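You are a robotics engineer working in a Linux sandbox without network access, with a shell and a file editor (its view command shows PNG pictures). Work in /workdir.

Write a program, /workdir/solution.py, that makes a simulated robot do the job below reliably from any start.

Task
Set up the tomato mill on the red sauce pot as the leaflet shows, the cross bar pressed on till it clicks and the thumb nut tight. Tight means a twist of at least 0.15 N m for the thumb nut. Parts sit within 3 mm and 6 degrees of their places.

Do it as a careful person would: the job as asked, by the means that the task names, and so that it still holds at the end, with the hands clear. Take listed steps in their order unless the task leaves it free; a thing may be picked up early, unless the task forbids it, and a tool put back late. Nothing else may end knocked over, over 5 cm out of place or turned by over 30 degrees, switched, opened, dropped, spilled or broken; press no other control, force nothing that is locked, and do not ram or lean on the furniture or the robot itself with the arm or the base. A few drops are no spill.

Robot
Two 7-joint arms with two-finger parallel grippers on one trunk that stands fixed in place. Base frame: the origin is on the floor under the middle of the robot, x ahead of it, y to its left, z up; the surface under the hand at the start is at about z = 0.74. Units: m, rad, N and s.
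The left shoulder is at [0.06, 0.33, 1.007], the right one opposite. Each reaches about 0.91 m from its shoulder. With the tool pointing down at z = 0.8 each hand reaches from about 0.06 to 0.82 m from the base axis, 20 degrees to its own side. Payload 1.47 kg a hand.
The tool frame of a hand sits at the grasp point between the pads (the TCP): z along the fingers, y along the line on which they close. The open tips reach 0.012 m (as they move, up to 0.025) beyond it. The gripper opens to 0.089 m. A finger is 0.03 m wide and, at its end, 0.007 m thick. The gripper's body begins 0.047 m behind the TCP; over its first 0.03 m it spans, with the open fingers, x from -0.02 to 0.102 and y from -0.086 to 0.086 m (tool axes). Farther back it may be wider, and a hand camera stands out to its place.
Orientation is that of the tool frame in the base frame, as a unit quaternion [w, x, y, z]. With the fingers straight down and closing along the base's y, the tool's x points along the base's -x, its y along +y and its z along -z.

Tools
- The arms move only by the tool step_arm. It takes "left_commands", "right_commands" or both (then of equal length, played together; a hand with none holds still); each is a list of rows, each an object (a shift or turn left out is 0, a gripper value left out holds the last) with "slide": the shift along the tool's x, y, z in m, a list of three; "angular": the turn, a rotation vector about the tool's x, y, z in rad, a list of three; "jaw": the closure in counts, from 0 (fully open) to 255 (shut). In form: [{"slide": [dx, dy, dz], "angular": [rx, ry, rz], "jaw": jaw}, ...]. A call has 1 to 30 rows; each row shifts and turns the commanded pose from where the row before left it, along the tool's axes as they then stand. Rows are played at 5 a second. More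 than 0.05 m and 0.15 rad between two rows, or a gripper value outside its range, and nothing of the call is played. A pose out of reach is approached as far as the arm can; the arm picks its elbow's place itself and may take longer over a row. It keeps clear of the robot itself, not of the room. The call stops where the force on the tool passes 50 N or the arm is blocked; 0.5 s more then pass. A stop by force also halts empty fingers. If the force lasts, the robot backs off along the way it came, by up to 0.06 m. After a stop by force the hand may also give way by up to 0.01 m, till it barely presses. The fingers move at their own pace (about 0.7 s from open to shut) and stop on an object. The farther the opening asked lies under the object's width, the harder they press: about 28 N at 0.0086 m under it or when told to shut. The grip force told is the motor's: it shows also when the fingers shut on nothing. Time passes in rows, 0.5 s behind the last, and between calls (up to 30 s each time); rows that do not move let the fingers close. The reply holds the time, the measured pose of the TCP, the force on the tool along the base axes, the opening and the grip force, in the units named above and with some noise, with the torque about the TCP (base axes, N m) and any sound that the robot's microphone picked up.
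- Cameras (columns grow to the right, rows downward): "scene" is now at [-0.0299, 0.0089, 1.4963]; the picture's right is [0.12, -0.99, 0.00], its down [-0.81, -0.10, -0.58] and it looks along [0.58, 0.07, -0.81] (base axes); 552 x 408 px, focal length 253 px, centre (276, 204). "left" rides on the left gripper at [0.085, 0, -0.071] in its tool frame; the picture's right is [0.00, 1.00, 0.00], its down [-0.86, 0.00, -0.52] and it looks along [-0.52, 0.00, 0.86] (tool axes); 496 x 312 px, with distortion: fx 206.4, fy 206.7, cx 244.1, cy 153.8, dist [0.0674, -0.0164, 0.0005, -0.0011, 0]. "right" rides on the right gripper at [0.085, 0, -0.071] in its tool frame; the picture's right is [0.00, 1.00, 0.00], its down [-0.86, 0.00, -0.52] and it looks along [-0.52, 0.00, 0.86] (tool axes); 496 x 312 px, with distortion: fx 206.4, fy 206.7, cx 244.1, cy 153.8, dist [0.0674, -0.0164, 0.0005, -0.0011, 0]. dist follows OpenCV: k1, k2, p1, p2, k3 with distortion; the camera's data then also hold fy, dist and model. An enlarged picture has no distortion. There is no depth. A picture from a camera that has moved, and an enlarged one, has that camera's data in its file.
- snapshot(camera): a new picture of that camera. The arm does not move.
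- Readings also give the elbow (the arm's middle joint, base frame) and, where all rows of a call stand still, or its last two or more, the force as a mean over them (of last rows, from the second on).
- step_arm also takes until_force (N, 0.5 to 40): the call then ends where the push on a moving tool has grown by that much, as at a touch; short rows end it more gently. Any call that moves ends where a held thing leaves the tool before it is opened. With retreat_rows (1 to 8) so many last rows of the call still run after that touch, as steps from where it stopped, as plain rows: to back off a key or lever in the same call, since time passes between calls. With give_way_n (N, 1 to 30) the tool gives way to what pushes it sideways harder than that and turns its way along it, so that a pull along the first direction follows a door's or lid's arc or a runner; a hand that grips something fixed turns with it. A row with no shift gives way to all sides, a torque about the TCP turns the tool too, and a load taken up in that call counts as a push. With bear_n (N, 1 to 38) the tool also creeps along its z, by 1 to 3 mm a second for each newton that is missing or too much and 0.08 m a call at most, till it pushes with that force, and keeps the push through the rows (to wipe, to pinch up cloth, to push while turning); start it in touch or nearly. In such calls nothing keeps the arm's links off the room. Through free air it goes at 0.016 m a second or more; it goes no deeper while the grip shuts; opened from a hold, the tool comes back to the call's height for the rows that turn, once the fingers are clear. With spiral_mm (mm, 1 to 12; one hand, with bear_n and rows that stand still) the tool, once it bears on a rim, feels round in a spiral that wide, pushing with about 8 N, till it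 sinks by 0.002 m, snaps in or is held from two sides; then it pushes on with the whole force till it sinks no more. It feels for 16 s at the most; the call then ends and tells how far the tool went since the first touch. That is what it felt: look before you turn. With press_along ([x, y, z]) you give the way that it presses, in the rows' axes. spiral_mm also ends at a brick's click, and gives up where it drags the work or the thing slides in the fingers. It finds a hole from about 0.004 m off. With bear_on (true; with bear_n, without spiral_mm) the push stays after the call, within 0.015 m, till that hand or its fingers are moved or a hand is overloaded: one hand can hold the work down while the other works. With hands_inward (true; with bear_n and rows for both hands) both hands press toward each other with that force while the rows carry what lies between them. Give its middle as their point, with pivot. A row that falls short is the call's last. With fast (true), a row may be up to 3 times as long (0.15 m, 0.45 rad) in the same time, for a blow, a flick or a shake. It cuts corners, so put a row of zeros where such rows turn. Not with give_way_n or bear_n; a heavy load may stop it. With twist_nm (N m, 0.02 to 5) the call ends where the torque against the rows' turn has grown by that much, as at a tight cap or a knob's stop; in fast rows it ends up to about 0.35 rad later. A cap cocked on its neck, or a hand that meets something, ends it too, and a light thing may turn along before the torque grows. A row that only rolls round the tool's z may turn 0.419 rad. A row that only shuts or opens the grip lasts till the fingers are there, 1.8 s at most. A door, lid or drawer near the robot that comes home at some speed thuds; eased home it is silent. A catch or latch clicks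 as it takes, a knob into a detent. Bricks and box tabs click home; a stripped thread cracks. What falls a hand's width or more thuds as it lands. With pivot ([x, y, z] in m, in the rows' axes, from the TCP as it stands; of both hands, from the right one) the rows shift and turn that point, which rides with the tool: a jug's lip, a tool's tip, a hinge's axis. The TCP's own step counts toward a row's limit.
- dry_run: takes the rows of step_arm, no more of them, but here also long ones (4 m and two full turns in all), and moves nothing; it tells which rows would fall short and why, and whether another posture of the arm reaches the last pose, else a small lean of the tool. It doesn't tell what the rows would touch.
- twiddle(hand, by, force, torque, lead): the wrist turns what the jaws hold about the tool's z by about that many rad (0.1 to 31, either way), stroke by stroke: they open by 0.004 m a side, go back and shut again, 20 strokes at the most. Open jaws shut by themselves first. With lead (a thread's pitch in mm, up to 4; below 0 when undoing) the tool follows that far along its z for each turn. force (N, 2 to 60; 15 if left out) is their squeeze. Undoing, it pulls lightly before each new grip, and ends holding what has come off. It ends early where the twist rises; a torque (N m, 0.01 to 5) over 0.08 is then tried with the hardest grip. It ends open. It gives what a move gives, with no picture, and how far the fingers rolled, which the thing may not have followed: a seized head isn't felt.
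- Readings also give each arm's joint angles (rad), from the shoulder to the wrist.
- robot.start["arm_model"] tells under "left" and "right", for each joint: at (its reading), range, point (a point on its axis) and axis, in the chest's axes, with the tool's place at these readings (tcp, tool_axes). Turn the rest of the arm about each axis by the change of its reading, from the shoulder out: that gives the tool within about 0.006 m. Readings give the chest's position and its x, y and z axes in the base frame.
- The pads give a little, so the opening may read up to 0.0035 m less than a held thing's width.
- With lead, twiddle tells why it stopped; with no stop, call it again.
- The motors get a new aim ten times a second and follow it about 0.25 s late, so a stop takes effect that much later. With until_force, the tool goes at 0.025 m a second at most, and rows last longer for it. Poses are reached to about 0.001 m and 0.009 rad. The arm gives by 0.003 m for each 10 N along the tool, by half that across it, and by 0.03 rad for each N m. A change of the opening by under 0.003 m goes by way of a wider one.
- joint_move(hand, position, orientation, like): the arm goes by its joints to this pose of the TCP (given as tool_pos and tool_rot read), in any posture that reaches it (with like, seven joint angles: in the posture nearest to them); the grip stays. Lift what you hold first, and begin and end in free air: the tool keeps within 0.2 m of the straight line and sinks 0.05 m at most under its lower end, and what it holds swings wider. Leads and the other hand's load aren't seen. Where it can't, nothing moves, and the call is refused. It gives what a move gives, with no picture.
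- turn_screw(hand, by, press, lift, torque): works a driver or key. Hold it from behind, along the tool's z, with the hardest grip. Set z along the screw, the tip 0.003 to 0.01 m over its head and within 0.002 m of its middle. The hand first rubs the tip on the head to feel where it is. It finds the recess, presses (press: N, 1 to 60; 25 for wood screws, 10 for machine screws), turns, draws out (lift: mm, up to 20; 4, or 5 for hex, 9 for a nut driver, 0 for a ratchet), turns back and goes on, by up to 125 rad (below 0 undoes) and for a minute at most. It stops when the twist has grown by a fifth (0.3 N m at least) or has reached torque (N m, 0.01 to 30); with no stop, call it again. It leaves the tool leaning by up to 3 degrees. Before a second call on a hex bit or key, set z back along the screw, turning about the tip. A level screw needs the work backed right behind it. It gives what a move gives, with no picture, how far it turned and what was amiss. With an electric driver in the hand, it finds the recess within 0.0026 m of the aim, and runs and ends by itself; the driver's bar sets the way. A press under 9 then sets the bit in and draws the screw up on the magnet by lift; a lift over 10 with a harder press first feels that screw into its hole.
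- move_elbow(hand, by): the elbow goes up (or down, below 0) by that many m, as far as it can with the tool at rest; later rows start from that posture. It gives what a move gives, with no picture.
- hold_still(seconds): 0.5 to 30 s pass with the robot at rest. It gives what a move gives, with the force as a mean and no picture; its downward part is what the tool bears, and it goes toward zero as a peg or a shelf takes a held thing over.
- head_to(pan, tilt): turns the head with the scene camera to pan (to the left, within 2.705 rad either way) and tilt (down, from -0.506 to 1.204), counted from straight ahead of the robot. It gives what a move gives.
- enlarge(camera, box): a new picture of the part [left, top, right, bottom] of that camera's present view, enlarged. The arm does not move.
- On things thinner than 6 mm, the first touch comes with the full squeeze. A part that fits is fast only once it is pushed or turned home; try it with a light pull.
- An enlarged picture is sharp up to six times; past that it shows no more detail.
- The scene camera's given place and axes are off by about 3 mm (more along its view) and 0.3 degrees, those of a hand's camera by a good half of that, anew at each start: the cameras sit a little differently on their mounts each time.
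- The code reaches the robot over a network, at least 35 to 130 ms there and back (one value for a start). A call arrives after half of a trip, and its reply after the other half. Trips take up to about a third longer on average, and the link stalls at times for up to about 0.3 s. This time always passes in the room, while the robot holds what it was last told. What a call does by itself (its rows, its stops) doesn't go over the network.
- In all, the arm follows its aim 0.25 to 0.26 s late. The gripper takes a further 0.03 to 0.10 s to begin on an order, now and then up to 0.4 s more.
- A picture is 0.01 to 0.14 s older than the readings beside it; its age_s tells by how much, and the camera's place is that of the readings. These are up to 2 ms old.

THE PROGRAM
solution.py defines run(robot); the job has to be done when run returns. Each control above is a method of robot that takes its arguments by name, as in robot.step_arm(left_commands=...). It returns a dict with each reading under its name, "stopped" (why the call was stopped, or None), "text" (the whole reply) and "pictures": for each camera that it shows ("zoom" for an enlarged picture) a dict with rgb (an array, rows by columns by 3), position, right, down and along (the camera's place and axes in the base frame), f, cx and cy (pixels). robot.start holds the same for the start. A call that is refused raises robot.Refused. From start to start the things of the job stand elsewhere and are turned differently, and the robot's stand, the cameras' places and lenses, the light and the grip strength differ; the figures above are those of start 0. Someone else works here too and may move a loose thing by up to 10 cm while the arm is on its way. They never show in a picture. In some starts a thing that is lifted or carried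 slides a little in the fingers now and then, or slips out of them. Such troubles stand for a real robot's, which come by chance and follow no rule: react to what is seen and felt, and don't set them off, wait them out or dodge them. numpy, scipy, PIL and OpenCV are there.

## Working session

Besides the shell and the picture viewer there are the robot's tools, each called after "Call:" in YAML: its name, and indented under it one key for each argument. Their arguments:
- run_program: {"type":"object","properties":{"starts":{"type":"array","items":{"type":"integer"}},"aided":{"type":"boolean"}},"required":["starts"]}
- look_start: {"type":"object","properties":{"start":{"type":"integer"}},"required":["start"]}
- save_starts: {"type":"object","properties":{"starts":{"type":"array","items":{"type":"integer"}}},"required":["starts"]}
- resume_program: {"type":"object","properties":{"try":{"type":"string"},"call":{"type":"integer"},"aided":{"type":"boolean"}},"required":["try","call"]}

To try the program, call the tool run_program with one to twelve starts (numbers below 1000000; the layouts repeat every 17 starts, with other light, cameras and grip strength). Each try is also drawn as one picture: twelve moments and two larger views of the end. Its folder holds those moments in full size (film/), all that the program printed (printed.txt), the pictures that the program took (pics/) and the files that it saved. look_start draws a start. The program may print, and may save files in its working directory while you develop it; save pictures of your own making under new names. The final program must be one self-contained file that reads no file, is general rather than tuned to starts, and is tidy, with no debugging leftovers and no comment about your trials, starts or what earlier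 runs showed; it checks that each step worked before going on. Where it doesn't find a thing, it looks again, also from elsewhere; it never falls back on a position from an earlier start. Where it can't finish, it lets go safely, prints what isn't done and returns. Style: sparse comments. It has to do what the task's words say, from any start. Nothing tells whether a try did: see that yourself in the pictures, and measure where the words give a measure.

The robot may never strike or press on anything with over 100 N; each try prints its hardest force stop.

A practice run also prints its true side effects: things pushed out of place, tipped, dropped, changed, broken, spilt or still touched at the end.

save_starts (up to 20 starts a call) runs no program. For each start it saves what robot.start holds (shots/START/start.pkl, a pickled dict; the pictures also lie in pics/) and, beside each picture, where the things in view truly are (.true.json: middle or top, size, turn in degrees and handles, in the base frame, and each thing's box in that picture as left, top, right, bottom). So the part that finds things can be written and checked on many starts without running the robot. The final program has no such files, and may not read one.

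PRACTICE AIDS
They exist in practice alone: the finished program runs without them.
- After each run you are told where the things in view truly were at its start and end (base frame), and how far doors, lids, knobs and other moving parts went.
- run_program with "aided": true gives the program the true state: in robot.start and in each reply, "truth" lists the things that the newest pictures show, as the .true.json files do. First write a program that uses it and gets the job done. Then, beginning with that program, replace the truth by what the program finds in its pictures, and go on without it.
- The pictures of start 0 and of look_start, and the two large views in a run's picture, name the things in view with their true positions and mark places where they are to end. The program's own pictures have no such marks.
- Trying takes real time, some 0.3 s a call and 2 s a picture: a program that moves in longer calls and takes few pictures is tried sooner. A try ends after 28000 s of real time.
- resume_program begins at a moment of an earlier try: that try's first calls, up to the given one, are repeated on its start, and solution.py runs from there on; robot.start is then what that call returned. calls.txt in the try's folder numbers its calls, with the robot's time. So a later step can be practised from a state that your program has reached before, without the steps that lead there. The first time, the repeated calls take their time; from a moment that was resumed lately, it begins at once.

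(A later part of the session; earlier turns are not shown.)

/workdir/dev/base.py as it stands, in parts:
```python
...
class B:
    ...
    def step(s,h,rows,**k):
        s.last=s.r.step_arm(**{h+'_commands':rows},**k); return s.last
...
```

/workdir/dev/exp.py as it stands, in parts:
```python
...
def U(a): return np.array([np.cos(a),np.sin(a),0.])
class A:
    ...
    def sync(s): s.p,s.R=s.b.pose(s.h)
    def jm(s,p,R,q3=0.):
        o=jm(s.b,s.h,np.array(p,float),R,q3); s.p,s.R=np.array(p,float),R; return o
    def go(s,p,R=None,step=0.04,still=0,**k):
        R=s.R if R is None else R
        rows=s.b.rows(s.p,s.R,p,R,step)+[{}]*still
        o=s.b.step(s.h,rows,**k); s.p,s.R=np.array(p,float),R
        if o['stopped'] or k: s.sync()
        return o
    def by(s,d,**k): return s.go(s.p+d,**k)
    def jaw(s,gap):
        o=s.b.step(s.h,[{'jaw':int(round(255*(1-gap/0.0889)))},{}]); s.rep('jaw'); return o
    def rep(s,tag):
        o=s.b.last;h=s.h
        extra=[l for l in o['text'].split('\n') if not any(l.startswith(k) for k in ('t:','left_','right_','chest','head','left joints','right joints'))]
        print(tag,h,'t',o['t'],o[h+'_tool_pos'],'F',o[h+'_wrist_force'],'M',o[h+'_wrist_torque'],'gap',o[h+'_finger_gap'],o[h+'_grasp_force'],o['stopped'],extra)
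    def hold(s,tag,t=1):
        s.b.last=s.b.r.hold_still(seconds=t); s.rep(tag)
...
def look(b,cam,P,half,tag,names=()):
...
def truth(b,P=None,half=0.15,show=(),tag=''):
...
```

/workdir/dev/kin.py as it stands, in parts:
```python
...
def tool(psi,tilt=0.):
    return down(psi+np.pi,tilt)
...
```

```bash
cd /workdir; cat > dev/run1.py <<'EOF'
def run(robot):
    b=B(robot); 
    b.r.start.setdefault('arm_model',None)
    print(robot.start.keys())
    Rr=A(b,'right'); L=A(b,'left')
    T=truth(b,show=('pot','bowl','disc','paddle'))
    c=np.array([0.592,0.0625,0])
    d=np.array(T['disc']['centre']); 
    R=tool(0.3,np.radians(12)); tip=np.array([d[0],d[1],0.7465]); p=tip-R[:,2]*0.025
    Rr.jm(p+Z*0.1,R,q3=-0.0); Rr.jaw(0.035); Rr.go(p,still=2); Rr.jaw(0); Rr.by(Z*0.05,still=2); Rr.rep('lift')
    T=truth(b,d,show=('disc',),tag='lifted')
    R2=tool(np.radians(-8),np.radians(12)); 
    Rr.go([0.42,-0.13,0.95]); Rr.rep('up')
    Rr.go(c+Z*0.95-R2[:,2]*0.025,R2,still=2); Rr.rep('over')
    T=truth(b,c+Z*0.9,show=('disc','bowl'),tag='over')
    e=np.array(T['disc']['centre']); Rr.by(np.r_[c[:2]-e[:2],0]+[0.002,0,0]); Rr.go([Rr.p[0],Rr.p[1],0.862],still=2)
    Rr.by(-Z*0.03,step=0.003,until_force=2); Rr.rep('touch')
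    T=truth(b,c+Z*0.85,show=('disc','bowl'),tag='touch')
    b.step('right',[{}]*5,bear_n=6,spiral_mm=3,press_along=(Rr.R.T@-Z).tolist()); Rr.sync(); Rr.rep('spiral')
    T=truth(b,c+Z*0.85,show=('disc','bowl'),tag='spiral')
    Rr.jaw(0.03); Rr.by(Z*0.13)
    T=truth(b,c+Z*0.85,show=('disc','bowl','pot'),tag='done')
    look(b,'right',c+Z*0.82,0.08,'disc')
EOF
cat dev/base.py dev/kin.py dev/exp.py dev/run1.py > solution.py
```

```text
(no output)
```

Call:
resume_program:
  try: "007_start17"
  call: 32
  aided: true

```text
start 17: the program ran to its end; ended at 61 s after 20 calls; force stops 0; side effects: none; picture: runs/010_start17/film.png
truly, at the start (base frame, m): sauce pot middle [0.592, 0.063, 0.79], turned -6.0 degrees; mill bowl middle [0.451, 0.38, 0.788], turned 61.0 degrees; sieve disc middle [0.363, -0.13, 0.751], turned 104.0 degrees; mill paddle middle [0.557, -0.391, 0.8], turned 154.0 degrees; coil spring middle [0.693, -0.247, 0.757], turned 87.0 degrees; mill crank middle [0.332, -0.242, 0.765], turned -6.0 degrees; cross bar middle [0.402, -0.346, 0.744], turned 26.0 degrees; thumb nut middle [0.55, -0.226, 0.75], turned 13.0 degrees; drying board middle [0.635, -0.185, 0.754], turned -90.0 degrees
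truly, at the end (base frame, m): sauce pot middle [0.592, 0.063, 0.79], turned -6.0 degrees; mill bowl middle [0.542, 0.07, 0.852], turned 83.0 degrees; sieve disc middle [0.594, 0.066, 0.819], turned 78.0 degrees; mill paddle middle [0.557, -0.391, 0.8], turned 154.0 degrees; coil spring middle [0.693, -0.247, 0.757], turned 87.0 degrees; mill crank middle [0.332, -0.242, 0.765], turned -6.0 degrees; cross bar middle [0.402, -0.346, 0.744], turned 26.0 degrees; thumb nut middle [0.55, -0.226, 0.75], turned 13.0 degrees; tomato mill leaflet middle [0.881, 0.122, 0.873], turned -87.0 degrees; drying board middle [0.635, -0.185, 0.754], turned -90.0 degrees
t 0 [0.74, 0.84]
     bowl [0.539, 0.068, 0.852] yaw 82.0 tilt 0 [0.804, 0.901]
     disc [0.363, -0.13, 0.751] yaw 104.0 tilt 0 [0.74, 0.762]
     paddle [0.557, -0.391, 0.8] yaw 154.0 tilt 0 [0.74, 0.86]
right jm err mm [ 0.3  0.2 -0.3] mrad [-3.7  2.1  0.6] [-0.02  0.    0.03 -0.    0.02  0.01 -0.01] None t 38.9
jaw right t 40.3 [0.3584, -0.1313, 0.8709] F [-0.2, 0.2, -0.3] M [-0.02, 0.01, -0.03] gap 0.0351 0.0 None []
jaw right t 43.0 [0.3591, -0.1285, 0.7712] F [0.4, 0.8, -0.3] M [-0.02, -0.02, 0.05] gap 0.0141 21.8 None []
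lift right t 44.4 [0.3575, -0.1295, 0.8212] F [-0.3, 0.2, -1.5] M [-0.03, 0.03, 0.01] gap 0.0141 21.1 None []
    lifted disc [0.361, -0.128, 0.801] yaw 104.0 tilt 0 [0.79, 0.812]
up right t 45.9 [0.419, -0.1271, 0.9475] F [-0.1, -0.9, -1.6] M [-0.04, 0.01, -0.03] gap 0.0141 22.1 None []
over right t 48.2 [0.5858, 0.0626, 0.9739] F [0.4, -0.2, -0.9] M [0.05, -0.01, 0.0] gap 0.0141 21.8 None []
    over disc [0.589, 0.062, 0.954] yaw 79.0 tilt 0 [0.943, 0.965]
    over bowl [0.539, 0.068, 0.852] yaw 82.0 tilt 0 [0.804, 0.901]
touch right t 52.5 [0.592, 0.0638, 0.8537] F [-0.5, -0.1, -0.5] M [-0.02, -0.01, 0.0] gap 0.0141 21.7 stopped in row 5 (right hand): the force on the tool changed by as much as was asked; the commanded pose now lies on the row's line, as far along as the tool got ["stopped in row 5 (right hand): the force on the tool changed by as much as was asked; the commanded pose now lies on the row's line, as far along as the tool got"]
    touch disc [0.595, 0.063, 0.834] yaw 79.0 tilt 0 [0.823, 0.845]
    touch bowl [0.539, 0.068, 0.852] yaw 82.0 tilt 0 [0.804, 0.901]
spiral right t 58.4 [0.5904, 0.0661, 0.8386] F [-0.9, -1.5, 1.3] M [0.06, 0.06, 0.06] gap 0.0141 21.9 stopped in row 5 (right hand): it sank and bears again, or is held from two sides; the commanded pose is now the measured one ['the right tool went since the first touch: [-0.0014, 0.0023, -0.0051]', 'stopped in row 5 (right hand): it sank and bears again, or is held from two sides; the commanded pose is now the measured one']
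    spiral disc [0.594, 0.066, 0.819] yaw 78.0 tilt 0 [0.808, 0.83]
    spiral bowl [0.542, 0.07, 0.852] yaw 83.0 tilt 0 [0.804, 0.901]
jaw right t 59.7 [0.5904, 0.0661, 0.8386] F [-0.4, 0.5, 0.3] M [0.03, 0.02, -0.02] gap 0.0303 0.0 None []
    done disc [0.594, 0.066, 0.819] yaw 78.0 tilt 0 [0.808, 0.83]
    done bowl [0.542, 0.07, 0.852] yaw 83.0 tilt 0 [0.804, 0.901]
    done pot [0.592, 0.063, 0.79] yaw -6.0 tilt 0 [0.74, 0.84]
```

```bash
cd /workdir; tail -3 runs/010_start17/calls.txt; cat > dev/run1.py <<'EOF'
def run(robot):
    b=B(robot); 
    Rr=A(b,'right'); L=A(b,'left')
    T=truth(b,show=('paddle',))
    c=np.array([0.594,0.066,0])
    Rr.go([0.55,-0.1,1.0])
    d=np.array([0.557,-0.391,0.74])
    R=tool(np.radians(-26+90)); p=d+Z*0.095
    Rr.jm(p+Z*0.1,R); Rr.jaw(0.035); Rr.go(p,still=2); look(b,'right',p,0.06,'pg',('paddle',)); Rr.jaw(0); Rr.by(Z*0.03,still=2); Rr.hold('lift')
    look(b,'right',p,0.08,'pl',('paddle',))
    R2=tool(np.radians(0))
    Rr.go([0.557,-0.33,1.02]); Rr.rep('up')
    Rr.go(c+Z*1.02,R2,still=2); Rr.rep('over')
    T=truth(b,c+Z*0.95,show=('paddle','disc'),tag='over')
    e=np.array(T['paddle']['centre']); Rr.by(np.r_[c[:2]-e[:2],0]); Rr.go([Rr.p[0],Rr.p[1],0.935],still=2)
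    T=truth(b,c+Z*0.88,show=('paddle','disc'),tag='low')
    look(b,'right',c+Z*0.84,0.08,'plow')
    for i in range(7):
        Rr.by(-Z*0.005,still=3); Rr.rep('dn')
        if b.last['right_wrist_force'][2]>3: break
    T=truth(b,c+Z*0.85,show=('paddle','disc','bowl'),tag='touch')
    Rr.jaw(0.03); Rr.by(Z*0.1)
    T=truth(b,c+Z*0.85,show=('paddle','disc','bowl'),tag='done')
    look(b,'right',c+Z*0.86,0.08,'paddle')
EOF
cat dev/base.py dev/kin.py dev/exp.py dev/run1.py > solution.py
```

```text
50 61.2 s step_arm
51 61.3 s enlarge
52 61.4 s enlarge
```

Call:
resume_program:
  try: "010_start17"
  call: 52
  aided: true

```text
start 17: the program ran to its end; ended at 100 s after 24 calls; force stops 0; side effects: none; picture: runs/011_start17/film.png
truly, at the start (base frame, m): sauce pot middle [0.592, 0.063, 0.79], turned -6.0 degrees; mill bowl middle [0.451, 0.38, 0.788], turned 61.0 degrees; sieve disc middle [0.363, -0.13, 0.751], turned 104.0 degrees; mill paddle middle [0.557, -0.391, 0.8], turned 154.0 degrees; coil spring middle [0.693, -0.247, 0.757], turned 87.0 degrees; mill crank middle [0.332, -0.242, 0.765], turned -6.0 degrees; cross bar middle [0.402, -0.346, 0.744], turned 26.0 degrees; thumb nut middle [0.55, -0.226, 0.75], turned 13.0 degrees; drying board middle [0.635, -0.185, 0.754], turned -90.0 degrees
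truly, at the end (base frame, m): sauce pot middle [0.592, 0.063, 0.79], turned -6.0 degrees; mill bowl middle [0.544, 0.072, 0.852], turned 81.0 degrees; sieve disc middle [0.597, 0.064, 0.819], turned 75.0 degrees; mill paddle middle [0.582, 0.057, 0.879], turned 95.0 degrees; coil spring middle [0.693, -0.247, 0.757], turned 87.0 degrees; mill crank middle [0.332, -0.242, 0.765], turned -6.0 degrees; cross bar middle [0.402, -0.346, 0.744], turned 26.0 degrees; thumb nut middle [0.55, -0.226, 0.75], turned 13.0 degrees; tomato mill leaflet middle [0.881, 0.122, 0.873], turned -87.0 degrees; drying board middle [0.635, -0.185, 0.754], turned -90.0 degrees
     paddle [0.557, -0.391, 0.8] yaw 154.0 tilt 0 [0.74, 0.86]
right jm err mm [-0.6  0.3  0. ] mrad [ 3.8 -2.3  1.9] [ 0.03 -0.   -0.04  0.    0.01 -0.   -0.01] None t 79.4
jaw right t 80.5 [0.5565, -0.3906, 0.935] F [-0.1, -0.7, -0.4] M [0.02, 0.01, 0.0] gap 0.0352 0.0 None []
    pg mill paddle [0.557, -0.391, 0.8] yaw 154.0 tilt 0 [0.74, 0.86]
jaw right t 83.6 [0.5581, -0.3922, 0.8366] F [-0.5, -0.3, -1.1] M [-0.03, 0.04, 0.0] gap 0.0099 21.9 None []
lift right t 86.3 [0.5581, -0.3918, 0.8671] F [-0.4, 0.2, -1.5] M [-0.02, -0.02, 0.01] gap 0.0099 21.6 None []
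    pl mill paddle [0.558, -0.391, 0.831] yaw 155.0 tilt 0 [0.77, 0.891]
up right t 88.1 [0.5591, -0.3324, 1.0189] F [0.3, 0.1, -2.2] M [0.04, 0.01, 0.01] gap 0.0099 21.5 None []
over right t 91.1 [0.5969, 0.0652, 1.0194] F [0.6, -0.3, -2.4] M [-0.01, -0.01, -0.02] gap 0.0099 22.4 None []
    over paddle [0.597, 0.065, 0.977] yaw 95.0 tilt 0 [0.917, 1.038]
    over disc [0.597, 0.064, 0.819] yaw 75.0 tilt 0 [0.808, 0.83]
    low paddle [0.593, 0.065, 0.892] yaw 95.0 tilt 0 [0.831, 0.953]
    low disc [0.597, 0.064, 0.819] yaw 75.0 tilt 0 [0.808, 0.83]
dn right t 95.2 [0.5933, 0.0653, 0.9317] F [-1.1, 0.1, 2.0] M [0.04, -0.02, -0.03] gap 0.0099 22.2 None []
dn right t 96.6 [0.5926, 0.0665, 0.9316] F [-0.6, -0.5, 7.5] M [-0.14, -0.05, 0.0] gap 0.0099 21.9 None []
    touch paddle [0.593, 0.066, 0.89] yaw 95.0 tilt 1 [0.829, 0.951]
    touch disc [0.597, 0.064, 0.819] yaw 75.0 tilt 0 [0.808, 0.83]
    touch bowl [0.544, 0.072, 0.852] yaw 81.0 tilt 0 [0.804, 0.901]
jaw right t 98.7 [0.5924, 0.0663, 0.9316] F [0.4, 1.2, 0.2] M [-0.01, -0.02, 0.02] gap 0.0307 0.0 None []
    done paddle [0.582, 0.057, 0.879] yaw 95.0 tilt 17 [0.802, 0.957]
    done disc [0.597, 0.064, 0.819] yaw 75.0 tilt 0 [0.808, 0.83]
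    done bowl [0.544, 0.072, 0.852] yaw 81.0 tilt 0 [0.804, 0.901]
```

View /workdir/runs/011_start17/film.png

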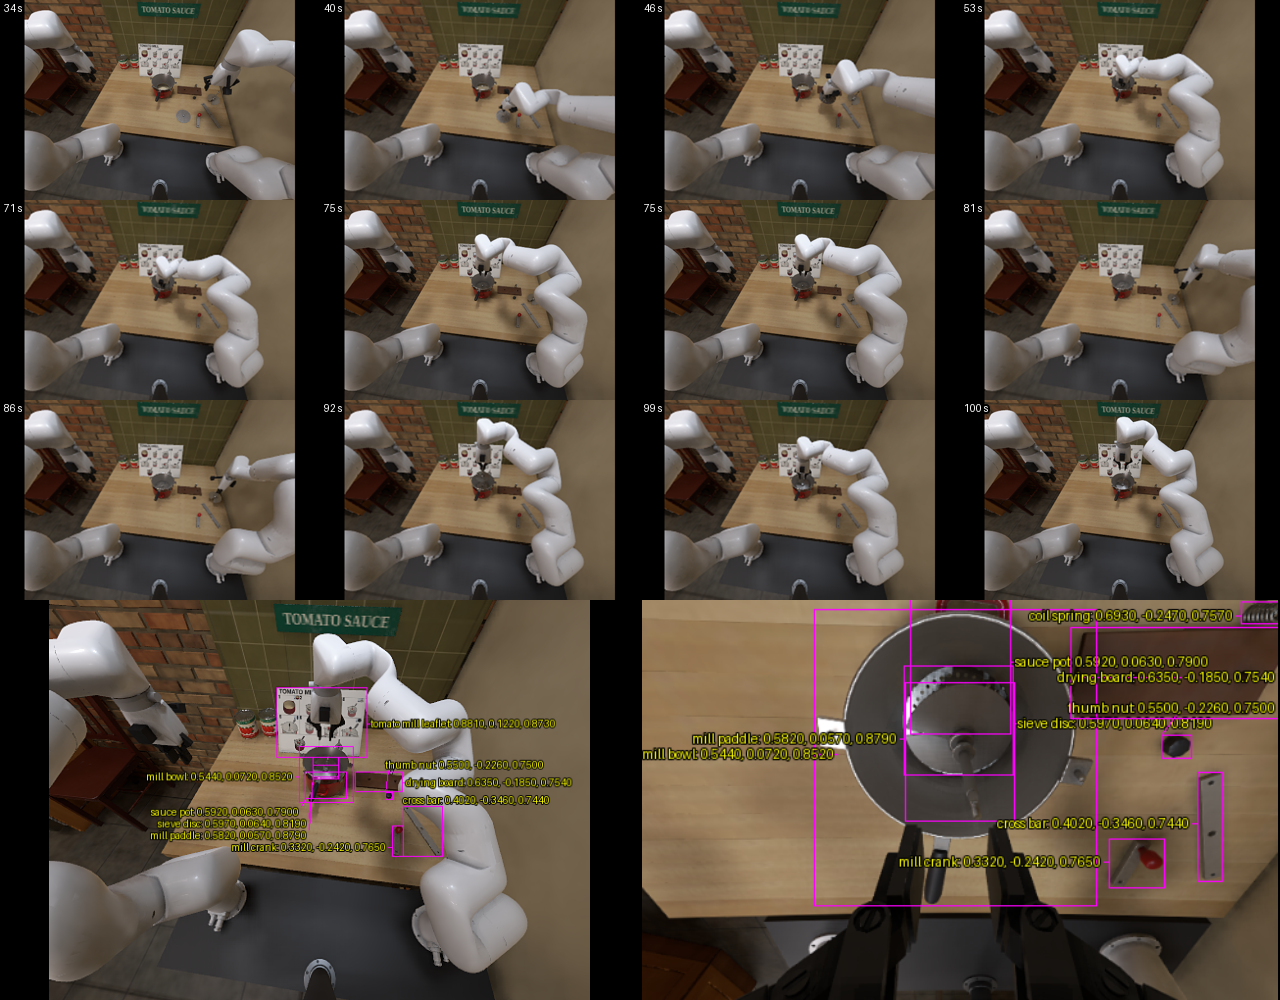

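```bash
cd /workdir; tail -26 runs/011_start17/calls.txt; ls runs/011_start17/pics runs/011_start17/film; cat runs/011_start17/printed.txt | head -5
```

```text
51 74.5 s enlarge
52 74.6 s enlarge
53 74.7 s snapshot
54 76.5 s step_arm
55 79.4 s joint_move
56 80.5 s step_arm
57 82.1 s step_arm
58 82.2 s enlarge
59 83.6 s step_arm
60 84.7 s step_arm
61 86.3 s hold_still
62 86.4 s enlarge
63 88.1 s step_arm
64 91.1 s step_arm
65 91.2 s enlarge
66 92.0 s step_arm
67 93.6 s step_arm
68 93.7 s enlarge
69 93.8 s enlarge
70 95.2 s step_arm
71 96.6 s step_arm
72 96.7 s enlarge
73 98.7 s step_arm
74 99.9 s step_arm
75 100.0 s enlarge
76 100.0 s enlarge
runs/011_start17/film:
00_34s.png
01_40s.png
02_46s.png
03_53s.png
04_71s.png
05_75s.png
06_75s.png
07_81s.png
08_86s.png
09_92s.png
10_99s.png
11_100s.png

runs/011_start17/pics:
065_zoom.json
065_zoom.png
066_scene.json
066_scene.png
072_zoom.json
072_zoom.png
077_zoom.json
077_zoom.png
080_zoom.json
080_zoom.png
084_zoom.json
084_zoom.png
085_zoom.json
085_zoom.png
088_zoom.json
088_zoom.png
092_zoom.json
092_zoom.png
093_zoom.json
093_zoom.png
     paddle [0.557, -0.391, 0.8] yaw 154.0 tilt 0 [0.74, 0.86]
right jm err mm [-0.6  0.3  0. ] mrad [ 3.8 -2.3  1.9] [ 0.03 -0.   -0.04  0.    0.01 -0.   -0.01] None t 79.4
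jaw right t 80.5 [0.5565, -0.3906, 0.935] F [-0.1, -0.7, -0.4] M [0.02, 0.01, 0.0] gap 0.0352 0.0 None []
    pg mill paddle [0.557, -0.391, 0.8] yaw 154.0 tilt 0 [0.74, 0.86]
jaw right t 83.6 [0.5581, -0.3922, 0.8366] F [-0.5, -0.3, -1.1] M [-0.03, 0.04, 0.0] gap 0.0099 21.9 None []
```

```bash
cd /workdir; cat >> dev/exp.py <<'EOF'
def lower(a,z,step=0.003,fmax=3,tag='dn'):
    while a.p[2]>z+1e-4:
        a.by(-Z*min(step,a.p[2]-z),still=3)
        F=a.b.last[a.h+'_wrist_force']; print('  ',tag,a.b.last[a.h+'_tool_pos'],F,a.b.last[a.h+'_wrist_torque'],[l for l in a.b.last['text'].split('\n') if 'ound' in l or 'lick' in l or 'hear' in l])
        if F[2]>fmax: return False
    return True
def axis(T):
    t=T['bowl']; return np.array(t['centre'])*[1,1,0]-0.054*U(np.radians(t['yaw']+90))
def do_disc(b,Rr):
    T=truth(b,show=('pot','bowl','disc'))
    c=axis(T); print(c)
    d=np.array(T['disc']['centre']); 
    R=tool(0.3,np.radians(12)); tip=np.array([d[0],d[1],0.7465]); p=tip-R[:,2]*0.025
    Rr.jm(p+Z*0.1,R); Rr.jaw(0.035); Rr.go(p,still=2); Rr.jaw(0); Rr.by(Z*0.05)
    R2=tool(np.radians(-8),np.radians(12)); 
    Rr.go([0.42,-0.13,0.95])
    Rr.go(c+Z*0.95-R2[:,2]*0.025,R2); Rr.go([Rr.p[0],Rr.p[1],0.87],still=3)
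    T=truth(b,c+Z*0.9,show=('disc','bowl'),tag='over')
    e=np.array(T['disc']['centre']); Rr.by(np.r_[c[:2]-e[:2],0]-Z*0.018,still=2)
    lower(Rr,0.837)
    T=truth(b,c+Z*0.85,show=('disc','bowl'),tag='touch')
    Rr.jaw(0.03); Rr.by(Z*0.13)
    T=truth(b,c+Z*0.85,show=('disc','bowl','pot'),tag='done')
def do_paddle(b,Rr):
    T=truth(b,show=('paddle','disc'))
    c=np.array(T['disc']['centre'])*[1,1,0]
    Rr.go([0.55,-0.1,1.0])
    d=np.array([0.557,-0.391,0.74])
    R=tool(np.radians(-26+90)); p=d+Z*0.095
    Rr.jm(p+Z*0.1,R); Rr.jaw(0.035); Rr.go(p,still=2); Rr.jaw(0); Rr.by(Z*0.03)
    R2=tool(np.radians(0))
    Rr.go([0.557,-0.33,1.02])
    Rr.go(c+Z*1.02,R2); Rr.go(c+Z*0.945,still=3)
    T=truth(b,c+Z*0.9,show=('paddle','disc'),tag='over')
    e=np.array(T['paddle']['centre']); Rr.by(np.r_[c[:2]-e[:2],0.833-T['paddle']['foot_top_z'][0]],still=2)
    look(b,'right',c+Z*0.84,0.08,'plow')
    lower(Rr,Rr.p[2]-0.027)
    T=truth(b,c+Z*0.85,show=('paddle','disc','bowl'),tag='touch')
    Rr.jaw(0.03); Rr.by(Z*0.1)
    T=truth(b,c+Z*0.85,show=('paddle','disc','bowl'),tag='done')
    look(b,'right',c+Z*0.86,0.08,'paddle')
EOF
cat > dev/run1.py <<'EOF'
def run(robot):
    b=B(robot); 
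    Rr=A(b,'right'); L=A(b,'left')
    do_disc(b,Rr); do_paddle(b,Rr)
EOF
cat dev/base.py dev/kin.py dev/exp.py dev/run1.py > solution.py
```

```text
(no output)
```

Call:
resume_program:
  try: "007_start17"
  call: 32
  aided: true

```text
start 17: the program ran to its end; ended at 93 s after 47 calls; force stops 0; side effects: none; picture: runs/012_start17/film.png
truly, at the start (base frame, m): sauce pot middle [0.592, 0.063, 0.79], turned -6.0 degrees; mill bowl middle [0.451, 0.38, 0.788], turned 61.0 degrees; sieve disc middle [0.363, -0.13, 0.751], turned 104.0 degrees; mill paddle middle [0.557, -0.391, 0.8], turned 154.0 degrees; coil spring middle [0.693, -0.247, 0.757], turned 87.0 degrees; mill crank middle [0.332, -0.242, 0.765], turned -6.0 degrees; cross bar middle [0.402, -0.346, 0.744], turned 26.0 degrees; thumb nut middle [0.55, -0.226, 0.75], turned 13.0 degrees; drying board middle [0.635, -0.185, 0.754], turned -90.0 degrees
truly, at the end (base frame, m): sauce pot middle [0.592, 0.063, 0.79], turned -6.0 degrees; mill bowl middle [0.54, 0.068, 0.852], turned 83.0 degrees; sieve disc middle [0.593, 0.062, 0.819], turned 78.0 degrees; mill paddle middle [0.593, 0.062, 0.871], turned 97.0 degrees; coil spring middle [0.693, -0.247, 0.757], turned 87.0 degrees; mill crank middle [0.332, -0.242, 0.765], turned -6.0 degrees; cross bar middle [0.402, -0.346, 0.744], turned 26.0 degrees; thumb nut middle [0.55, -0.226, 0.75], turned 13.0 degrees; tomato mill leaflet middle [0.881, 0.122, 0.873], turned -87.0 degrees; drying board middle [0.635, -0.185, 0.754], turned -90.0 degrees
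81] [-0.5, 1.1, -1.2] [-0.04, 0.02, -0.02] []
   dn [0.5891, 0.0607, 0.8461] [0.3, 0.3, -0.3] [-0.04, -0.01, -0.03] []
   dn [0.5899, 0.0613, 0.8427] [-0.6, 0.4, -2.1] [-0.05, 0.05, 0.0] []
   dn [0.5903, 0.0611, 0.8408] [0.1, -0.5, 0.5] [-0.02, 0.07, 0.01] []
   dn [0.5903, 0.0613, 0.8388] [0.8, 0.2, 1.8] [0.0, 0.06, -0.01] []
    touch disc [0.593, 0.061, 0.819] yaw 78.0 tilt 0 [0.808, 0.83]
    touch bowl [0.54, 0.068, 0.852] yaw 83.0 tilt 0 [0.804, 0.901]
jaw right t 58.7 [0.5901, 0.0617, 0.8384] F [0.2, -0.1, 3.7] M [-0.01, 0.06, 0.01] gap 0.0303 0.1 None []
    done disc [0.593, 0.061, 0.819] yaw 78.0 tilt 0 [0.808, 0.83]
    done bowl [0.54, 0.068, 0.852] yaw 83.0 tilt 0 [0.804, 0.901]
    done pot [0.592, 0.063, 0.79] yaw -6.0 tilt 0 [0.74, 0.84]
     paddle [0.557, -0.391, 0.8] yaw 154.0 tilt 0 [0.74, 0.86]
     disc [0.593, 0.061, 0.819] yaw 78.0 tilt 0 [0.808, 0.83]
right jm err mm [-0.1 -0.2  0. ] mrad [ 0.4 -4.5  0.2] [ 0.04 -0.   -0.04  0.01  0.01 -0.01 -0.01] None t 64.9
jaw right t 65.9 [0.5573, -0.3911, 0.9353] F [-0.6, 0.6, -0.5] M [0.04, -0.01, 0.02] gap 0.0351 0.0 None []
jaw right t 68.8 [0.5564, -0.3914, 0.8372] F [0.2, 0.3, -0.8] M [-0.03, -0.04, 0.02] gap 0.0099 22.1 None []
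    over paddle [0.593, 0.06, 0.903] yaw 97.0 tilt 0 [0.842, 0.964]
    over disc [0.593, 0.061, 0.819] yaw 78.0 tilt 0 [0.808, 0.83]
   dn [0.5928, 0.0623, 0.933] [-0.8, -0.2, -1.7] [0.01, 0.0, 0.01] []
   dn [0.5928, 0.0612, 0.9305] [0.4, 0.5, -1.8] [-0.04, -0.02, 0.0] []
   dn [0.5922, 0.0616, 0.9259] [0.0, 0.5, -1.5] [-0.01, 0.01, 0.02] []
   dn [0.5927, 0.062, 0.9228] [0.6, 0.1, -2.8] [-0.02, 0.01, 0.0] []
   dn [0.5918, 0.062, 0.9208] [0.5, -0.9, -1.9] [0.0, 0.01, -0.01] []
   dn [0.5921, 0.0619, 0.917] [0.7, -0.5, -2.3] [0.01, -0.02, 0.0] []
   dn [0.593, 0.0621, 0.9146] [-0.2, -0.1, -1.8] [-0.01, -0.02, 0.01] []
   dn [0.5931, 0.0623, 0.9128] [-0.5, 0.8, 1.2] [-0.01, -0.02, 0.02] []
   dn [0.5932, 0.0624, 0.9128] [-1.9, -0.6, 4.4] [-0.05, 0.01, -0.04] []
    touch paddle [0.593, 0.062, 0.871] yaw 97.0 tilt 0 [0.811, 0.932]
    touch disc [0.593, 0.062, 0.819] yaw 78.0 tilt 0 [0.808, 0.83]
    touch bowl [0.54, 0.068, 0.852] yaw 83.0 tilt 0 [0.804, 0.901]
jaw right t 91.0 [0.593, 0.0622, 0.9129] F [0.4, 0.4, 0.2] M [-0.02, 0.03, 0.03] gap 0.0304 0.0 None []
    done paddle [0.593, 0.062, 0.871] yaw 97.0 tilt 0 [0.811, 0.931]
    done disc [0.593, 0.062, 0.819] yaw 78.0 tilt 0 [0.808, 0.83]
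    done bowl [0.54, 0.068, 0.852] yaw 83.0 tilt 0 [0.804, 0.901]
```

```bash
cd /workdir; cat runs/012_start17/printed.txt | cut -c1-200; tail -1 runs/012_start17/calls.txt
```

```text
     pot [0.592, 0.063, 0.79] yaw -6.0 tilt 0 [0.74, 0.84]
     bowl [0.539, 0.068, 0.852] yaw 82.0 tilt 0 [0.804, 0.901]
     disc [0.363, -0.13, 0.751] yaw 104.0 tilt 0 [0.74, 0.762]
[0.59247448 0.06048465 0.        ]
right jm err mm [ 0.3  0.2 -0.3] mrad [-3.7  2.1  0.6] [-0.02  0.    0.03 -0.    0.02  0.01 -0.01] None t 38.9
jaw right t 40.3 [0.3584, -0.1313, 0.8708] F [-0.2, 0.2, -0.3] M [-0.02, 0.01, -0.03] gap 0.0351 0.0 None []
jaw right t 43.0 [0.3598, -0.1288, 0.771] F [0.0, 0.5, -0.4] M [0.03, 0.02, 0.0] gap 0.0141 21.8 None []
    over disc [0.59, 0.061, 0.848] yaw 79.0 tilt 0 [0.837, 0.86]
    over bowl [0.539, 0.068, 0.852] yaw 82.0 tilt 0 [0.804, 0.901]
   dn [0.59, 0.0607, 0.8481] [-0.5, 1.1, -1.2] [-0.04, 0.02, -0.02] []
   dn [0.5891, 0.0607, 0.8461] [0.3, 0.3, -0.3] [-0.04, -0.01, -0.03] []
   dn [0.5899, 0.0613, 0.8427] [-0.6, 0.4, -2.1] [-0.05, 0.05, 0.0] []
   dn [0.5903, 0.0611, 0.8408] [0.1, -0.5, 0.5] [-0.02, 0.07, 0.01] []
   dn [0.5903, 0.0613, 0.8388] [0.8, 0.2, 1.8] [0.0, 0.06, -0.01] []
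    touch disc [0.593, 0.061, 0.819] yaw 78.0 tilt 0 [0.808, 0.83]
    touch bowl [0.54, 0.068, 0.852] yaw 83.0 tilt 0 [0.804, 0.901]
jaw right t 58.7 [0.5901, 0.0617, 0.8384] F [0.2, -0.1, 3.7] M [-0.01, 0.06, 0.01] gap 0.0303 0.1 None []
    done disc [0.593, 0.061, 0.819] yaw 78.0 tilt 0 [0.808, 0.83]
    done bowl [0.54, 0.068, 0.852] yaw 83.0 tilt 0 [0.804, 0.901]
    done pot [0.592, 0.063, 0.79] yaw -6.0 tilt 0 [0.74, 0.84]
     paddle [0.557, -0.391, 0.8] yaw 154.0 tilt 0 [0.74, 0.86]
     disc [0.593, 0.061, 0.819] yaw 78.0 tilt 0 [0.808, 0.83]
right jm err mm [-0.1 -0.2  0. ] mrad [ 0.4 -4.5  0.2] [ 0.04 -0.   -0.04  0.01  0.01 -0.01 -0.01] None t 64.9
jaw right t 65.9 [0.5573, -0.3911, 0.9353] F [-0.6, 0.6, -0.5] M [0.04, -0.01, 0.02] gap 0.0351 0.0 None []
jaw right t 68.8 [0.5564, -0.3914, 0.8372] F [0.2, 0.3, -0.8] M [-0.03, -0.04, 0.02] gap 0.0099 22.1 None []
    over paddle [0.593, 0.06, 0.903] yaw 97.0 tilt 0 [0.842, 0.964]
    over disc [0.593, 0.061, 0.819] yaw 78.0 tilt 0 [0.808, 0.83]
   dn [0.5928, 0.0623, 0.933] [-0.8, -0.2, -1.7] [0.01, 0.0, 0.01] []
   dn [0.5928, 0.0612, 0.9305] [0.4, 0.5, -1.8] [-0.04, -0.02, 0.0] []
   dn [0.5922, 0.0616, 0.9259] [0.0, 0.5, -1.5] [-0.01, 0.01, 0.02] []
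   dn [0.5927, 0.062, 0.9228] [0.6, 0.1, -2.8] [-0.02, 0.01, 0.0] []
   dn [0.5918, 0.062, 0.9208] [0.5, -0.9, -1.9] [0.0, 0.01, -0.01] []
   dn [0.5921, 0.0619, 0.917] [0.7, -0.5, -2.3] [0.01, -0.02, 0.0] []
   dn [0.593, 0.0621, 0.9146] [-0.2, -0.1, -1.8] [-0.01, -0.02, 0.01] []
   dn [0.5931, 0.0623, 0.9128] [-0.5, 0.8, 1.2] [-0.01, -0.02, 0.02] []
   dn [0.5932, 0.0624, 0.9128] [-1.9, -0.6, 4.4] [-0.05, 0.01, -0.04] []
    touch paddle [0.593, 0.062, 0.871] yaw 97.0 tilt 0 [0.811, 0.932]
    touch disc [0.593, 0.062, 0.819] yaw 78.0 tilt 0 [0.808, 0.83]
    touch bowl [0.54, 0.068, 0.852] yaw 83.0 tilt 0 [0.804, 0.901]
jaw right t 91.0 [0.593, 0.0622, 0.9129] F [0.4, 0.4, 0.2] M [-0.02, 0.03, 0.03] gap 0.0304 0.0 None []
    done paddle [0.593, 0.062, 0.871] yaw 97.0 tilt 0 [0.811, 0.931]
    done disc [0.593, 0.062, 0.819] yaw 78.0 tilt 0 [0.808, 0.83]
    done bowl [0.54, 0.068, 0.852] yaw 83.0 tilt 0 [0.804, 0.901]
79 92.6 s enlarge
```

```bash
cd /workdir; cat >> dev/exp.py <<'EOF'
def do_spring(b,Rr):
    T=truth(b,show=('spring','paddle'))
    c=np.array(T['paddle']['centre'])*[1,1,0]
    d=np.array([0.693,-0.247,0.74])
    R=tool(np.radians(0)); p=d+Z*0.040
    Rr.go([0.6,-0.15,1.0]); Rr.jm(p+Z*0.1,R); Rr.jaw(0.035); Rr.go(p,still=2); Rr.jaw(0); Rr.by(Z*0.03,still=2)
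    look(b,'right',Rr.p-Z*0.02,0.03,'sp',('spring',))
    Rr.go([0.65,-0.15,1.0]); Rr.go(c+Z*1.0); Rr.go(c+Z*0.98,still=3)
    T=truth(b,c+Z*0.93,show=('paddle','spring'),tag='over')
    e=np.array(T['spring']['centre']); Rr.by(np.r_[c[:2]-e[:2],0.934-T['spring']['foot_top_z'][0]],still=2)
    look(b,'right',c+Z*0.93,0.04,'plow')
    lower(Rr,Rr.p[2]-0.083,step=0.006)
    T=truth(b,c+Z*0.85,show=('paddle','spring'),tag='touch')
    Rr.jaw(0.035); Rr.by(Z*0.1)
    T=truth(b,c+Z*0.85,show=('paddle','spring','bowl'),tag='done')
    look(b,'right',c+Z*0.88,0.06,'spring')
def do_bar(b,Rr):
    T=truth(b,show=('bar','paddle','bowl'))
    c=np.array(T['paddle']['centre'])*[1,1,0]; yb=np.radians(T['bowl']['yaw'])
    d=np.array([0.402,-0.346,0.74])
    R=tool(np.radians(26)); p=d+Z*0.0265
    Rr.go([0.55,-0.15,1.0]); Rr.jm(p+Z*0.1,R); Rr.jaw(0.04); Rr.go(p,still=2); Rr.jaw(0); Rr.by(Z*0.03,still=2)
    look(b,'right',Rr.p-Z*0.02,0.1,'bar',('bar',))
    Rr.go([0.45,-0.25,1.0]); Rr.go(c+Z*0.99,tool(yb)); Rr.go(c+Z*0.965,still=3)
    T=truth(b,c+Z*0.93,show=('paddle','bar'),tag='over')
    e=np.array(T['bar']['centre']); Rr.by(np.r_[c[:2]-e[:2],0.934-T['bar']['foot_top_z'][0]],still=2)
    b.r.snapshot(camera='right')
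    lower(Rr,Rr.p[2]-0.03,step=0.006)
    T=truth(b,c+Z*0.88,show=('paddle','bar','spring','bowl'),tag='mid')
    b.r.snapshot(camera='right')
    lower(Rr,Rr.p[2]-0.025,step=0.002,fmax=30)
    T=truth(b,c+Z*0.88,show=('paddle','bar','spring','bowl'),tag='touch')
    b.r.snapshot(camera='right')
EOF
cat > dev/run1.py <<'EOF'
def run(robot):
    b=B(robot); 
    Rr=A(b,'right'); L=A(b,'left')
    do_spring(b,Rr); do_bar(b,Rr)
EOF
cat dev/base.py dev/kin.py dev/exp.py dev/run1.py > solution.py
```

```text
(no output)
```

Call:
resume_program:
  try: "012_start17"
  call: 79
  aided: true

```text
start 17: the program ran to its end; ended at 179 s after 69 calls; force stops 0; side effects: mill bar is still touched; picture: runs/013_start17/film.png
truly, at the start (base frame, m): sauce pot middle [0.592, 0.063, 0.79], turned -6.0 degrees; mill bowl middle [0.451, 0.38, 0.788], turned 61.0 degrees; sieve disc middle [0.363, -0.13, 0.751], turned 104.0 degrees; mill paddle middle [0.557, -0.391, 0.8], turned 154.0 degrees; coil spring middle [0.693, -0.247, 0.757], turned 87.0 degrees; mill crank middle [0.332, -0.242, 0.765], turned -6.0 degrees; cross bar middle [0.402, -0.346, 0.744], turned 26.0 degrees; thumb nut middle [0.55, -0.226, 0.75], turned 13.0 degrees; drying board middle [0.635, -0.185, 0.754], turned -90.0 degrees
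truly, at the end (base frame, m): sauce pot middle [0.592, 0.063, 0.79], turned -6.0 degrees; mill bowl middle [0.541, 0.069, 0.852], turned 82.0 degrees; sieve disc middle [0.593, 0.064, 0.819], turned 78.0 degrees; mill paddle middle [0.593, 0.065, 0.871], turned 94.0 degrees; coil spring middle [0.594, 0.066, 0.871], turned 73.0 degrees; mill crank middle [0.332, -0.242, 0.765], turned -6.0 degrees; cross bar middle [0.594, 0.066, 0.905], turned 82.0 degrees; thumb nut middle [0.55, -0.226, 0.75], turned 13.0 degrees; tomato mill leaflet middle [0.881, 0.122, 0.873], turned -87.0 degrees; drying board middle [0.635, -0.185, 0.754], turned -90.0 degrees
 tilt 0 [0.74, 0.748]
     paddle [0.593, 0.064, 0.871] yaw 94.0 tilt 0 [0.811, 0.931]
     bowl [0.541, 0.069, 0.852] yaw 82.0 tilt 0 [0.804, 0.901]
right jm err mm [-0.4  0.  -0.1] mrad [ 1.9  0.4 -4.1] [ 0.  0. -0.  0.  0.  0.  0.] None t 139.6
jaw right t 140.9 [0.402, -0.3459, 0.8664] F [0.1, -0.9, 0.4] M [0.01, 0.0, -0.02] gap 0.0398 0.1 None []
jaw right t 143.8 [0.4006, -0.3448, 0.7656] F [-1.8, 0.7, 3.0] M [-0.1, 0.13, -0.01] gap 0.024 22.4 None []
    bar cross bar [0.402, -0.344, 0.774] yaw 26.0 tilt 0 [0.77, 0.778]
    over paddle [0.593, 0.064, 0.871] yaw 94.0 tilt 0 [0.811, 0.931]
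    over bar [0.594, 0.062, 0.94] yaw 82.0 tilt 0 [0.936, 0.945]
   dn [0.5919, 0.0648, 0.957] [1.0, 1.0, -0.5] [-0.04, 0.01, 0.02] []
   dn [0.5916, 0.0656, 0.9502] [-0.1, 0.7, -0.7] [0.01, 0.0, -0.02] []
   dn [0.5919, 0.0651, 0.9445] [0.1, -0.4, -1.4] [0.0, -0.04, -0.02] []
   dn [0.5918, 0.0642, 0.9387] [-0.7, -0.5, -0.9] [0.01, 0.02, 0.0] []
   dn [0.5921, 0.0643, 0.9342] [-0.4, -0.2, -1.3] [-0.04, 0.02, -0.01] []
    mid paddle [0.593, 0.064, 0.871] yaw 94.0 tilt 0 [0.811, 0.932]
    mid bar [0.592, 0.065, 0.91] yaw 82.0 tilt 0 [0.905, 0.915]
    mid spring [0.594, 0.065, 0.871] yaw 72.0 tilt 0 [0.854, 0.887]
    mid bowl [0.541, 0.069, 0.852] yaw 82.0 tilt 0 [0.804, 0.901]
   dn [0.5924, 0.0645, 0.9342] [-1.0, 0.2, 3.3] [-0.01, 0.03, -0.02] []
   dn [0.592, 0.0643, 0.9342] [1.0, -0.6, 4.3] [-0.03, -0.05, 0.05] []
   dn [0.592, 0.0644, 0.9341] [0.5, -0.9, 7.8] [-0.04, -0.07, 0.0] []
   dn [0.593, 0.0652, 0.9343] [-0.2, -1.2, 11.3] [-0.09, -0.02, -0.01] []
   dn [0.5934, 0.0656, 0.934] [-1.3, -1.5, 12.9] [-0.07, -0.03, 0.02] []
   dn [0.5934, 0.0648, 0.9258] [0.0, -0.6, 5.6] [0.0, 0.0, 0.01] []
   dn [0.5934, 0.0649, 0.9258] [-0.3, -2.1, 8.4] [-0.05, -0.02, 0.03] []
   dn [0.5934, 0.065, 0.9258] [-2.1, -3.4, 11.1] [-0.07, 0.03, 0.03] []
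   dn [0.5935, 0.0651, 0.9258] [-3.2, -4.3, 13.0] [-0.1, 0.06, 0.04] []
   dn [0.5936, 0.0653, 0.9257] [-3.9, -5.0, 15.9] [-0.13, 0.09, 0.03] []
   dn [0.5935, 0.0654, 0.9257] [-1.8, -2.7, 16.0] [-0.1, 0.03, 0.0] []
   dn [0.5934, 0.0658, 0.924] [-2.1, -3.2, 17.1] [-0.03, 0.04, 0.01] []
   dn [0.5934, 0.0661, 0.9228] [0.4, -1.3, 15.7] [-0.07, -0.03, -0.04] []
    touch paddle [0.593, 0.065, 0.871] yaw 94.0 tilt 1 [0.81, 0.932]
    touch bar [0.594, 0.066, 0.905] yaw 82.0 tilt 1 [0.901, 0.909]
    touch spring [0.594, 0.066, 0.871] yaw 73.0 tilt 1 [0.854, 0.887]
    touch bowl [0.541, 0.069, 0.852] yaw 82.0 tilt 0 [0.804, 0.901]
```

```bash
cd /workdir; cat runs/013_start17/printed.txt | cut -c1-200; tail -1 runs/013_start17/calls.txt
```

```text
     spring [0.693, -0.247, 0.757] yaw 87.0 tilt 0 [0.74, 0.773]
     paddle [0.594, 0.063, 0.871] yaw 94.0 tilt 0 [0.811, 0.931]
right jm err mm [-0.6  0.4  1.2] mrad [ 2. -2.  4.] [-0.01 -0.    0.02  0.   -0.01 -0.    0.  ] None t 99.6
jaw right t 101.5 [0.6933, -0.2473, 0.8802] F [-0.6, 0.1, 0.5] M [-0.02, -0.02, -0.01] gap 0.0347 0.1 None []
jaw right t 104.4 [0.6923, -0.2463, 0.7773] F [-1.4, 0.1, 0.3] M [0.01, -0.05, -0.02] gap 0.0171 22.3 None []
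    sp coil spring [0.695, -0.244, 0.787] yaw 87.0 tilt 0 [0.77, 0.803]
    over paddle [0.594, 0.063, 0.871] yaw 94.0 tilt 0 [0.811, 0.931]
    over spring [0.595, 0.061, 0.959] yaw 72.0 tilt 0 [0.943, 0.976]
   dn [0.5932, 0.0642, 0.966] [0.5, -0.2, -0.7] [0.0, 0.01, 0.02] []
   dn [0.5932, 0.0642, 0.9612] [1.1, 0.6, -0.3] [0.03, -0.02, 0.0] []
   dn [0.5931, 0.0633, 0.954] [0.0, -0.8, -0.2] [-0.01, 0.03, -0.02] []
   dn [0.5935, 0.0637, 0.9477] [-0.2, -0.5, -0.2] [-0.04, -0.03, 0.0] []
   dn [0.5933, 0.065, 0.9414] [0.3, 0.0, 0.9] [-0.02, -0.01, -0.02] []
   dn [0.5927, 0.0648, 0.9349] [-0.2, -0.1, -0.1] [-0.05, 0.03, 0.02] []
   dn [0.5925, 0.0651, 0.9293] [0.0, -0.3, -0.4] [0.01, -0.01, 0.0] []
   dn [0.5918, 0.0646, 0.9231] [-0.5, -0.9, 0.5] [-0.01, 0.03, -0.01] []
   dn [0.5935, 0.0649, 0.9166] [-1.3, 0.0, 0.1] [-0.02, 0.0, -0.01] []
   dn [0.5921, 0.0645, 0.9105] [0.7, -1.2, 0.3] [-0.02, 0.02, -0.01] []
   dn [0.5931, 0.0649, 0.9046] [-1.0, -0.3, 1.5] [0.0, 0.02, 0.02] []
   dn [0.5931, 0.0655, 0.8989] [-0.2, -1.6, -0.9] [-0.06, -0.01, -0.01] []
   dn [0.5931, 0.0656, 0.893] [-0.4, -1.0, 0.0] [-0.02, 0.05, 0.02] []
   dn [0.5933, 0.0653, 0.8916] [-1.2, -0.7, 3.9] [-0.08, 0.07, 0.01] []
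    touch paddle [0.594, 0.065, 0.871] yaw 94.0 tilt 1 [0.81, 0.933]
    touch spring [0.594, 0.065, 0.871] yaw 72.0 tilt 0 [0.854, 0.887]
jaw right t 133.1 [0.5931, 0.0651, 0.8915] F [-0.2, 0.0, 0.1] M [0.0, 0.0, -0.01] gap 0.035 0.0 None []
    done paddle [0.593, 0.064, 0.871] yaw 94.0 tilt 0 [0.811, 0.931]
    done spring [0.594, 0.065, 0.871] yaw 72.0 tilt 0 [0.854, 0.887]
    done bowl [0.541, 0.069, 0.852] yaw 82.0 tilt 0 [0.804, 0.901]
     bar [0.402, -0.346, 0.744] yaw 26.0 tilt 0 [0.74, 0.748]
     paddle [0.593, 0.064, 0.871] yaw 94.0 tilt 0 [0.811, 0.931]
     bowl [0.541, 0.069, 0.852] yaw 82.0 tilt 0 [0.804, 0.901]
right jm err mm [-0.4  0.  -0.1] mrad [ 1.9  0.4 -4.1] [ 0.  0. -0.  0.  0.  0.  0.] None t 139.6
jaw right t 140.9 [0.402, -0.3459, 0.8664] F [0.1, -0.9, 0.4] M [0.01, 0.0, -0.02] gap 0.0398 0.1 None []
jaw right t 143.8 [0.4006, -0.3448, 0.7656] F [-1.8, 0.7, 3.0] M [-0.1, 0.13, -0.01] gap 0.024 22.4 None []
    bar cross bar [0.402, -0.344, 0.774] yaw 26.0 tilt 0 [0.77, 0.778]
    over paddle [0.593, 0.064, 0.871] yaw 94.0 tilt 0 [0.811, 0.931]
    over bar [0.594, 0.062, 0.94] yaw 82.0 tilt 0 [0.936, 0.945]
   dn [0.5919, 0.0648, 0.957] [1.0, 1.0, -0.5] [-0.04, 0.01, 0.02] []
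   dn [0.5916, 0.0656, 0.9502] [-0.1, 0.7, -0.7] [0.01, 0.0, -0.02] []
   dn [0.5919, 0.0651, 0.9445] [0.1, -0.4, -1.4] [0.0, -0.04, -0.02] []
   dn [0.5918, 0.0642, 0.9387] [-0.7, -0.5, -0.9] [0.01, 0.02, 0.0] []
   dn [0.5921, 0.0643, 0.9342] [-0.4, -0.2, -1.3] [-0.04, 0.02, -0.01] []
    mid paddle [0.593, 0.064, 0.871] yaw 94.0 tilt 0 [0.811, 0.932]
    mid bar [0.592, 0.065, 0.91] yaw 82.0 tilt 0 [0.905, 0.915]
    mid spring [0.594, 0.065, 0.871] yaw 72.0 tilt 0 [0.854, 0.887]
    mid bowl [0.541, 0.069, 0.852] yaw 82.0 tilt 0 [0.804, 0.901]
   dn [0.5924, 0.0645, 0.9342] [-1.0, 0.2, 3.3] [-0.01, 0.03, -0.02] []
   dn [0.592, 0.0643, 0.9342] [1.0, -0.6, 4.3] [-0.03, -0.05, 0.05] []
   dn [0.592, 0.0644, 0.9341] [0.5, -0.9, 7.8] [-0.04, -0.07, 0.0] []
   dn [0.593, 0.0652, 0.9343] [-0.2, -1.2, 11.3] [-0.09, -0.02, -0.01] []
   dn [0.5934, 0.0656, 0.934] [-1.3, -1.5, 12.9] [-0.07, -0.03, 0.02] []
   dn [0.5934, 0.0648, 0.9258] [0.0, -0.6, 5.6] [0.0, 0.0, 0.01] []
   dn [0.5934, 0.0649, 0.9258] [-0.3, -2.1, 8.4] [-0.05, -0.02, 0.03] []
   dn [0.5934, 0.065, 0.9258] [-2.1, -3.4, 11.1] [-0.07, 0.03, 0.03] []
   dn [0.5935, 0.0651, 0.9258] [-3.2, -4.3, 13.0] [-0.1, 0.06, 0.04] []
   dn [0.5936, 0.0653, 0.9257] [-3.9, -5.0, 15.9] [-0.13, 0.09, 0.03] []
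   dn [0.5935, 0.0654, 0.9257] [-1.8, -2.7, 16.0] [-0.1, 0.03, 0.0] []
   dn [0.5934, 0.0658, 0.924] [-2.1, -3.2, 17.1] [-0.03, 0.04, 0.01] []
   dn [0.5934, 0.0661, 0.9228] [0.4, -1.3, 15.7] [-0.07, -0.03, -0.04] []
    touch paddle [0.593, 0.065, 0.871] yaw 94.0 tilt 1 [0.81, 0.932]
    touch bar [0.594, 0.066, 0.905] yaw 82.0 tilt 1 [0.901, 0.909]
    touch spring [0.594, 0.066, 0.871] yaw 73.0 tilt 1 [0.854, 0.887]
    touch bowl [0.541, 0.069, 0.852] yaw 82.0 tilt 0 [0.804, 0.901]
148 178.7 s snapshot
```

```bash
cd /workdir; ls runs/013_start17/pics | grep png | tr '\n' ' '; cat dev/mont.py
```

```text
098_zoom.png 099_scene.png 107_zoom.png 112_zoom.png 114_zoom.png 132_zoom.png 136_zoom.png 137_zoom.png 138_scene.png 146_zoom.png 151_zoom.png 153_right.png 160_zoom.png 161_right.png 177_zoom.png 178_right.png import sys,cv2,numpy as np
# usage: mont.py out cols scale files...
out=sys.argv[1]; cols=int(sys.argv[2]); sc=float(sys.argv[3]); fs=sys.argv[4:]
ims=[]
for f in fs:
    im=cv2.imread(f)
    im=cv2.resize(im,None,fx=sc,fy=sc,interpolation=cv2.INTER_CUBIC if sc>1 else cv2.INTER_AREA)
    cv2.putText(im,f.split('/')[-1][:-4],(4,14),0,0.45,(0,255,255),1)
    ims.append(im)
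H=max(i.shape[0] for i in ims);W=max(i.shape[1] for i in ims)
ims=[cv2.copyMakeBorder(i,0,H-i.shape[0]+2,0,W-i.shape[1]+2,0) for i in ims]
while len(ims)%cols: ims.append(np.zeros_like(ims[0]))
cv2.imwrite(out,np.vstack([np.hstack(ims[i:i+cols]) for i in range(0,len(ims),cols)]))
```

```bash
cd /workdir; d=runs/013_start17/pics; python3 dev/mont.py pics/a.png 3 1 $d/107_zoom.png $d/114_zoom.png $d/137_zoom.png $d/146_zoom.png $d/153_right.png $d/161_right.png $d/177_zoom.png $d/178_right.png $d/160_zoom.png
```

```text
(no output)
```

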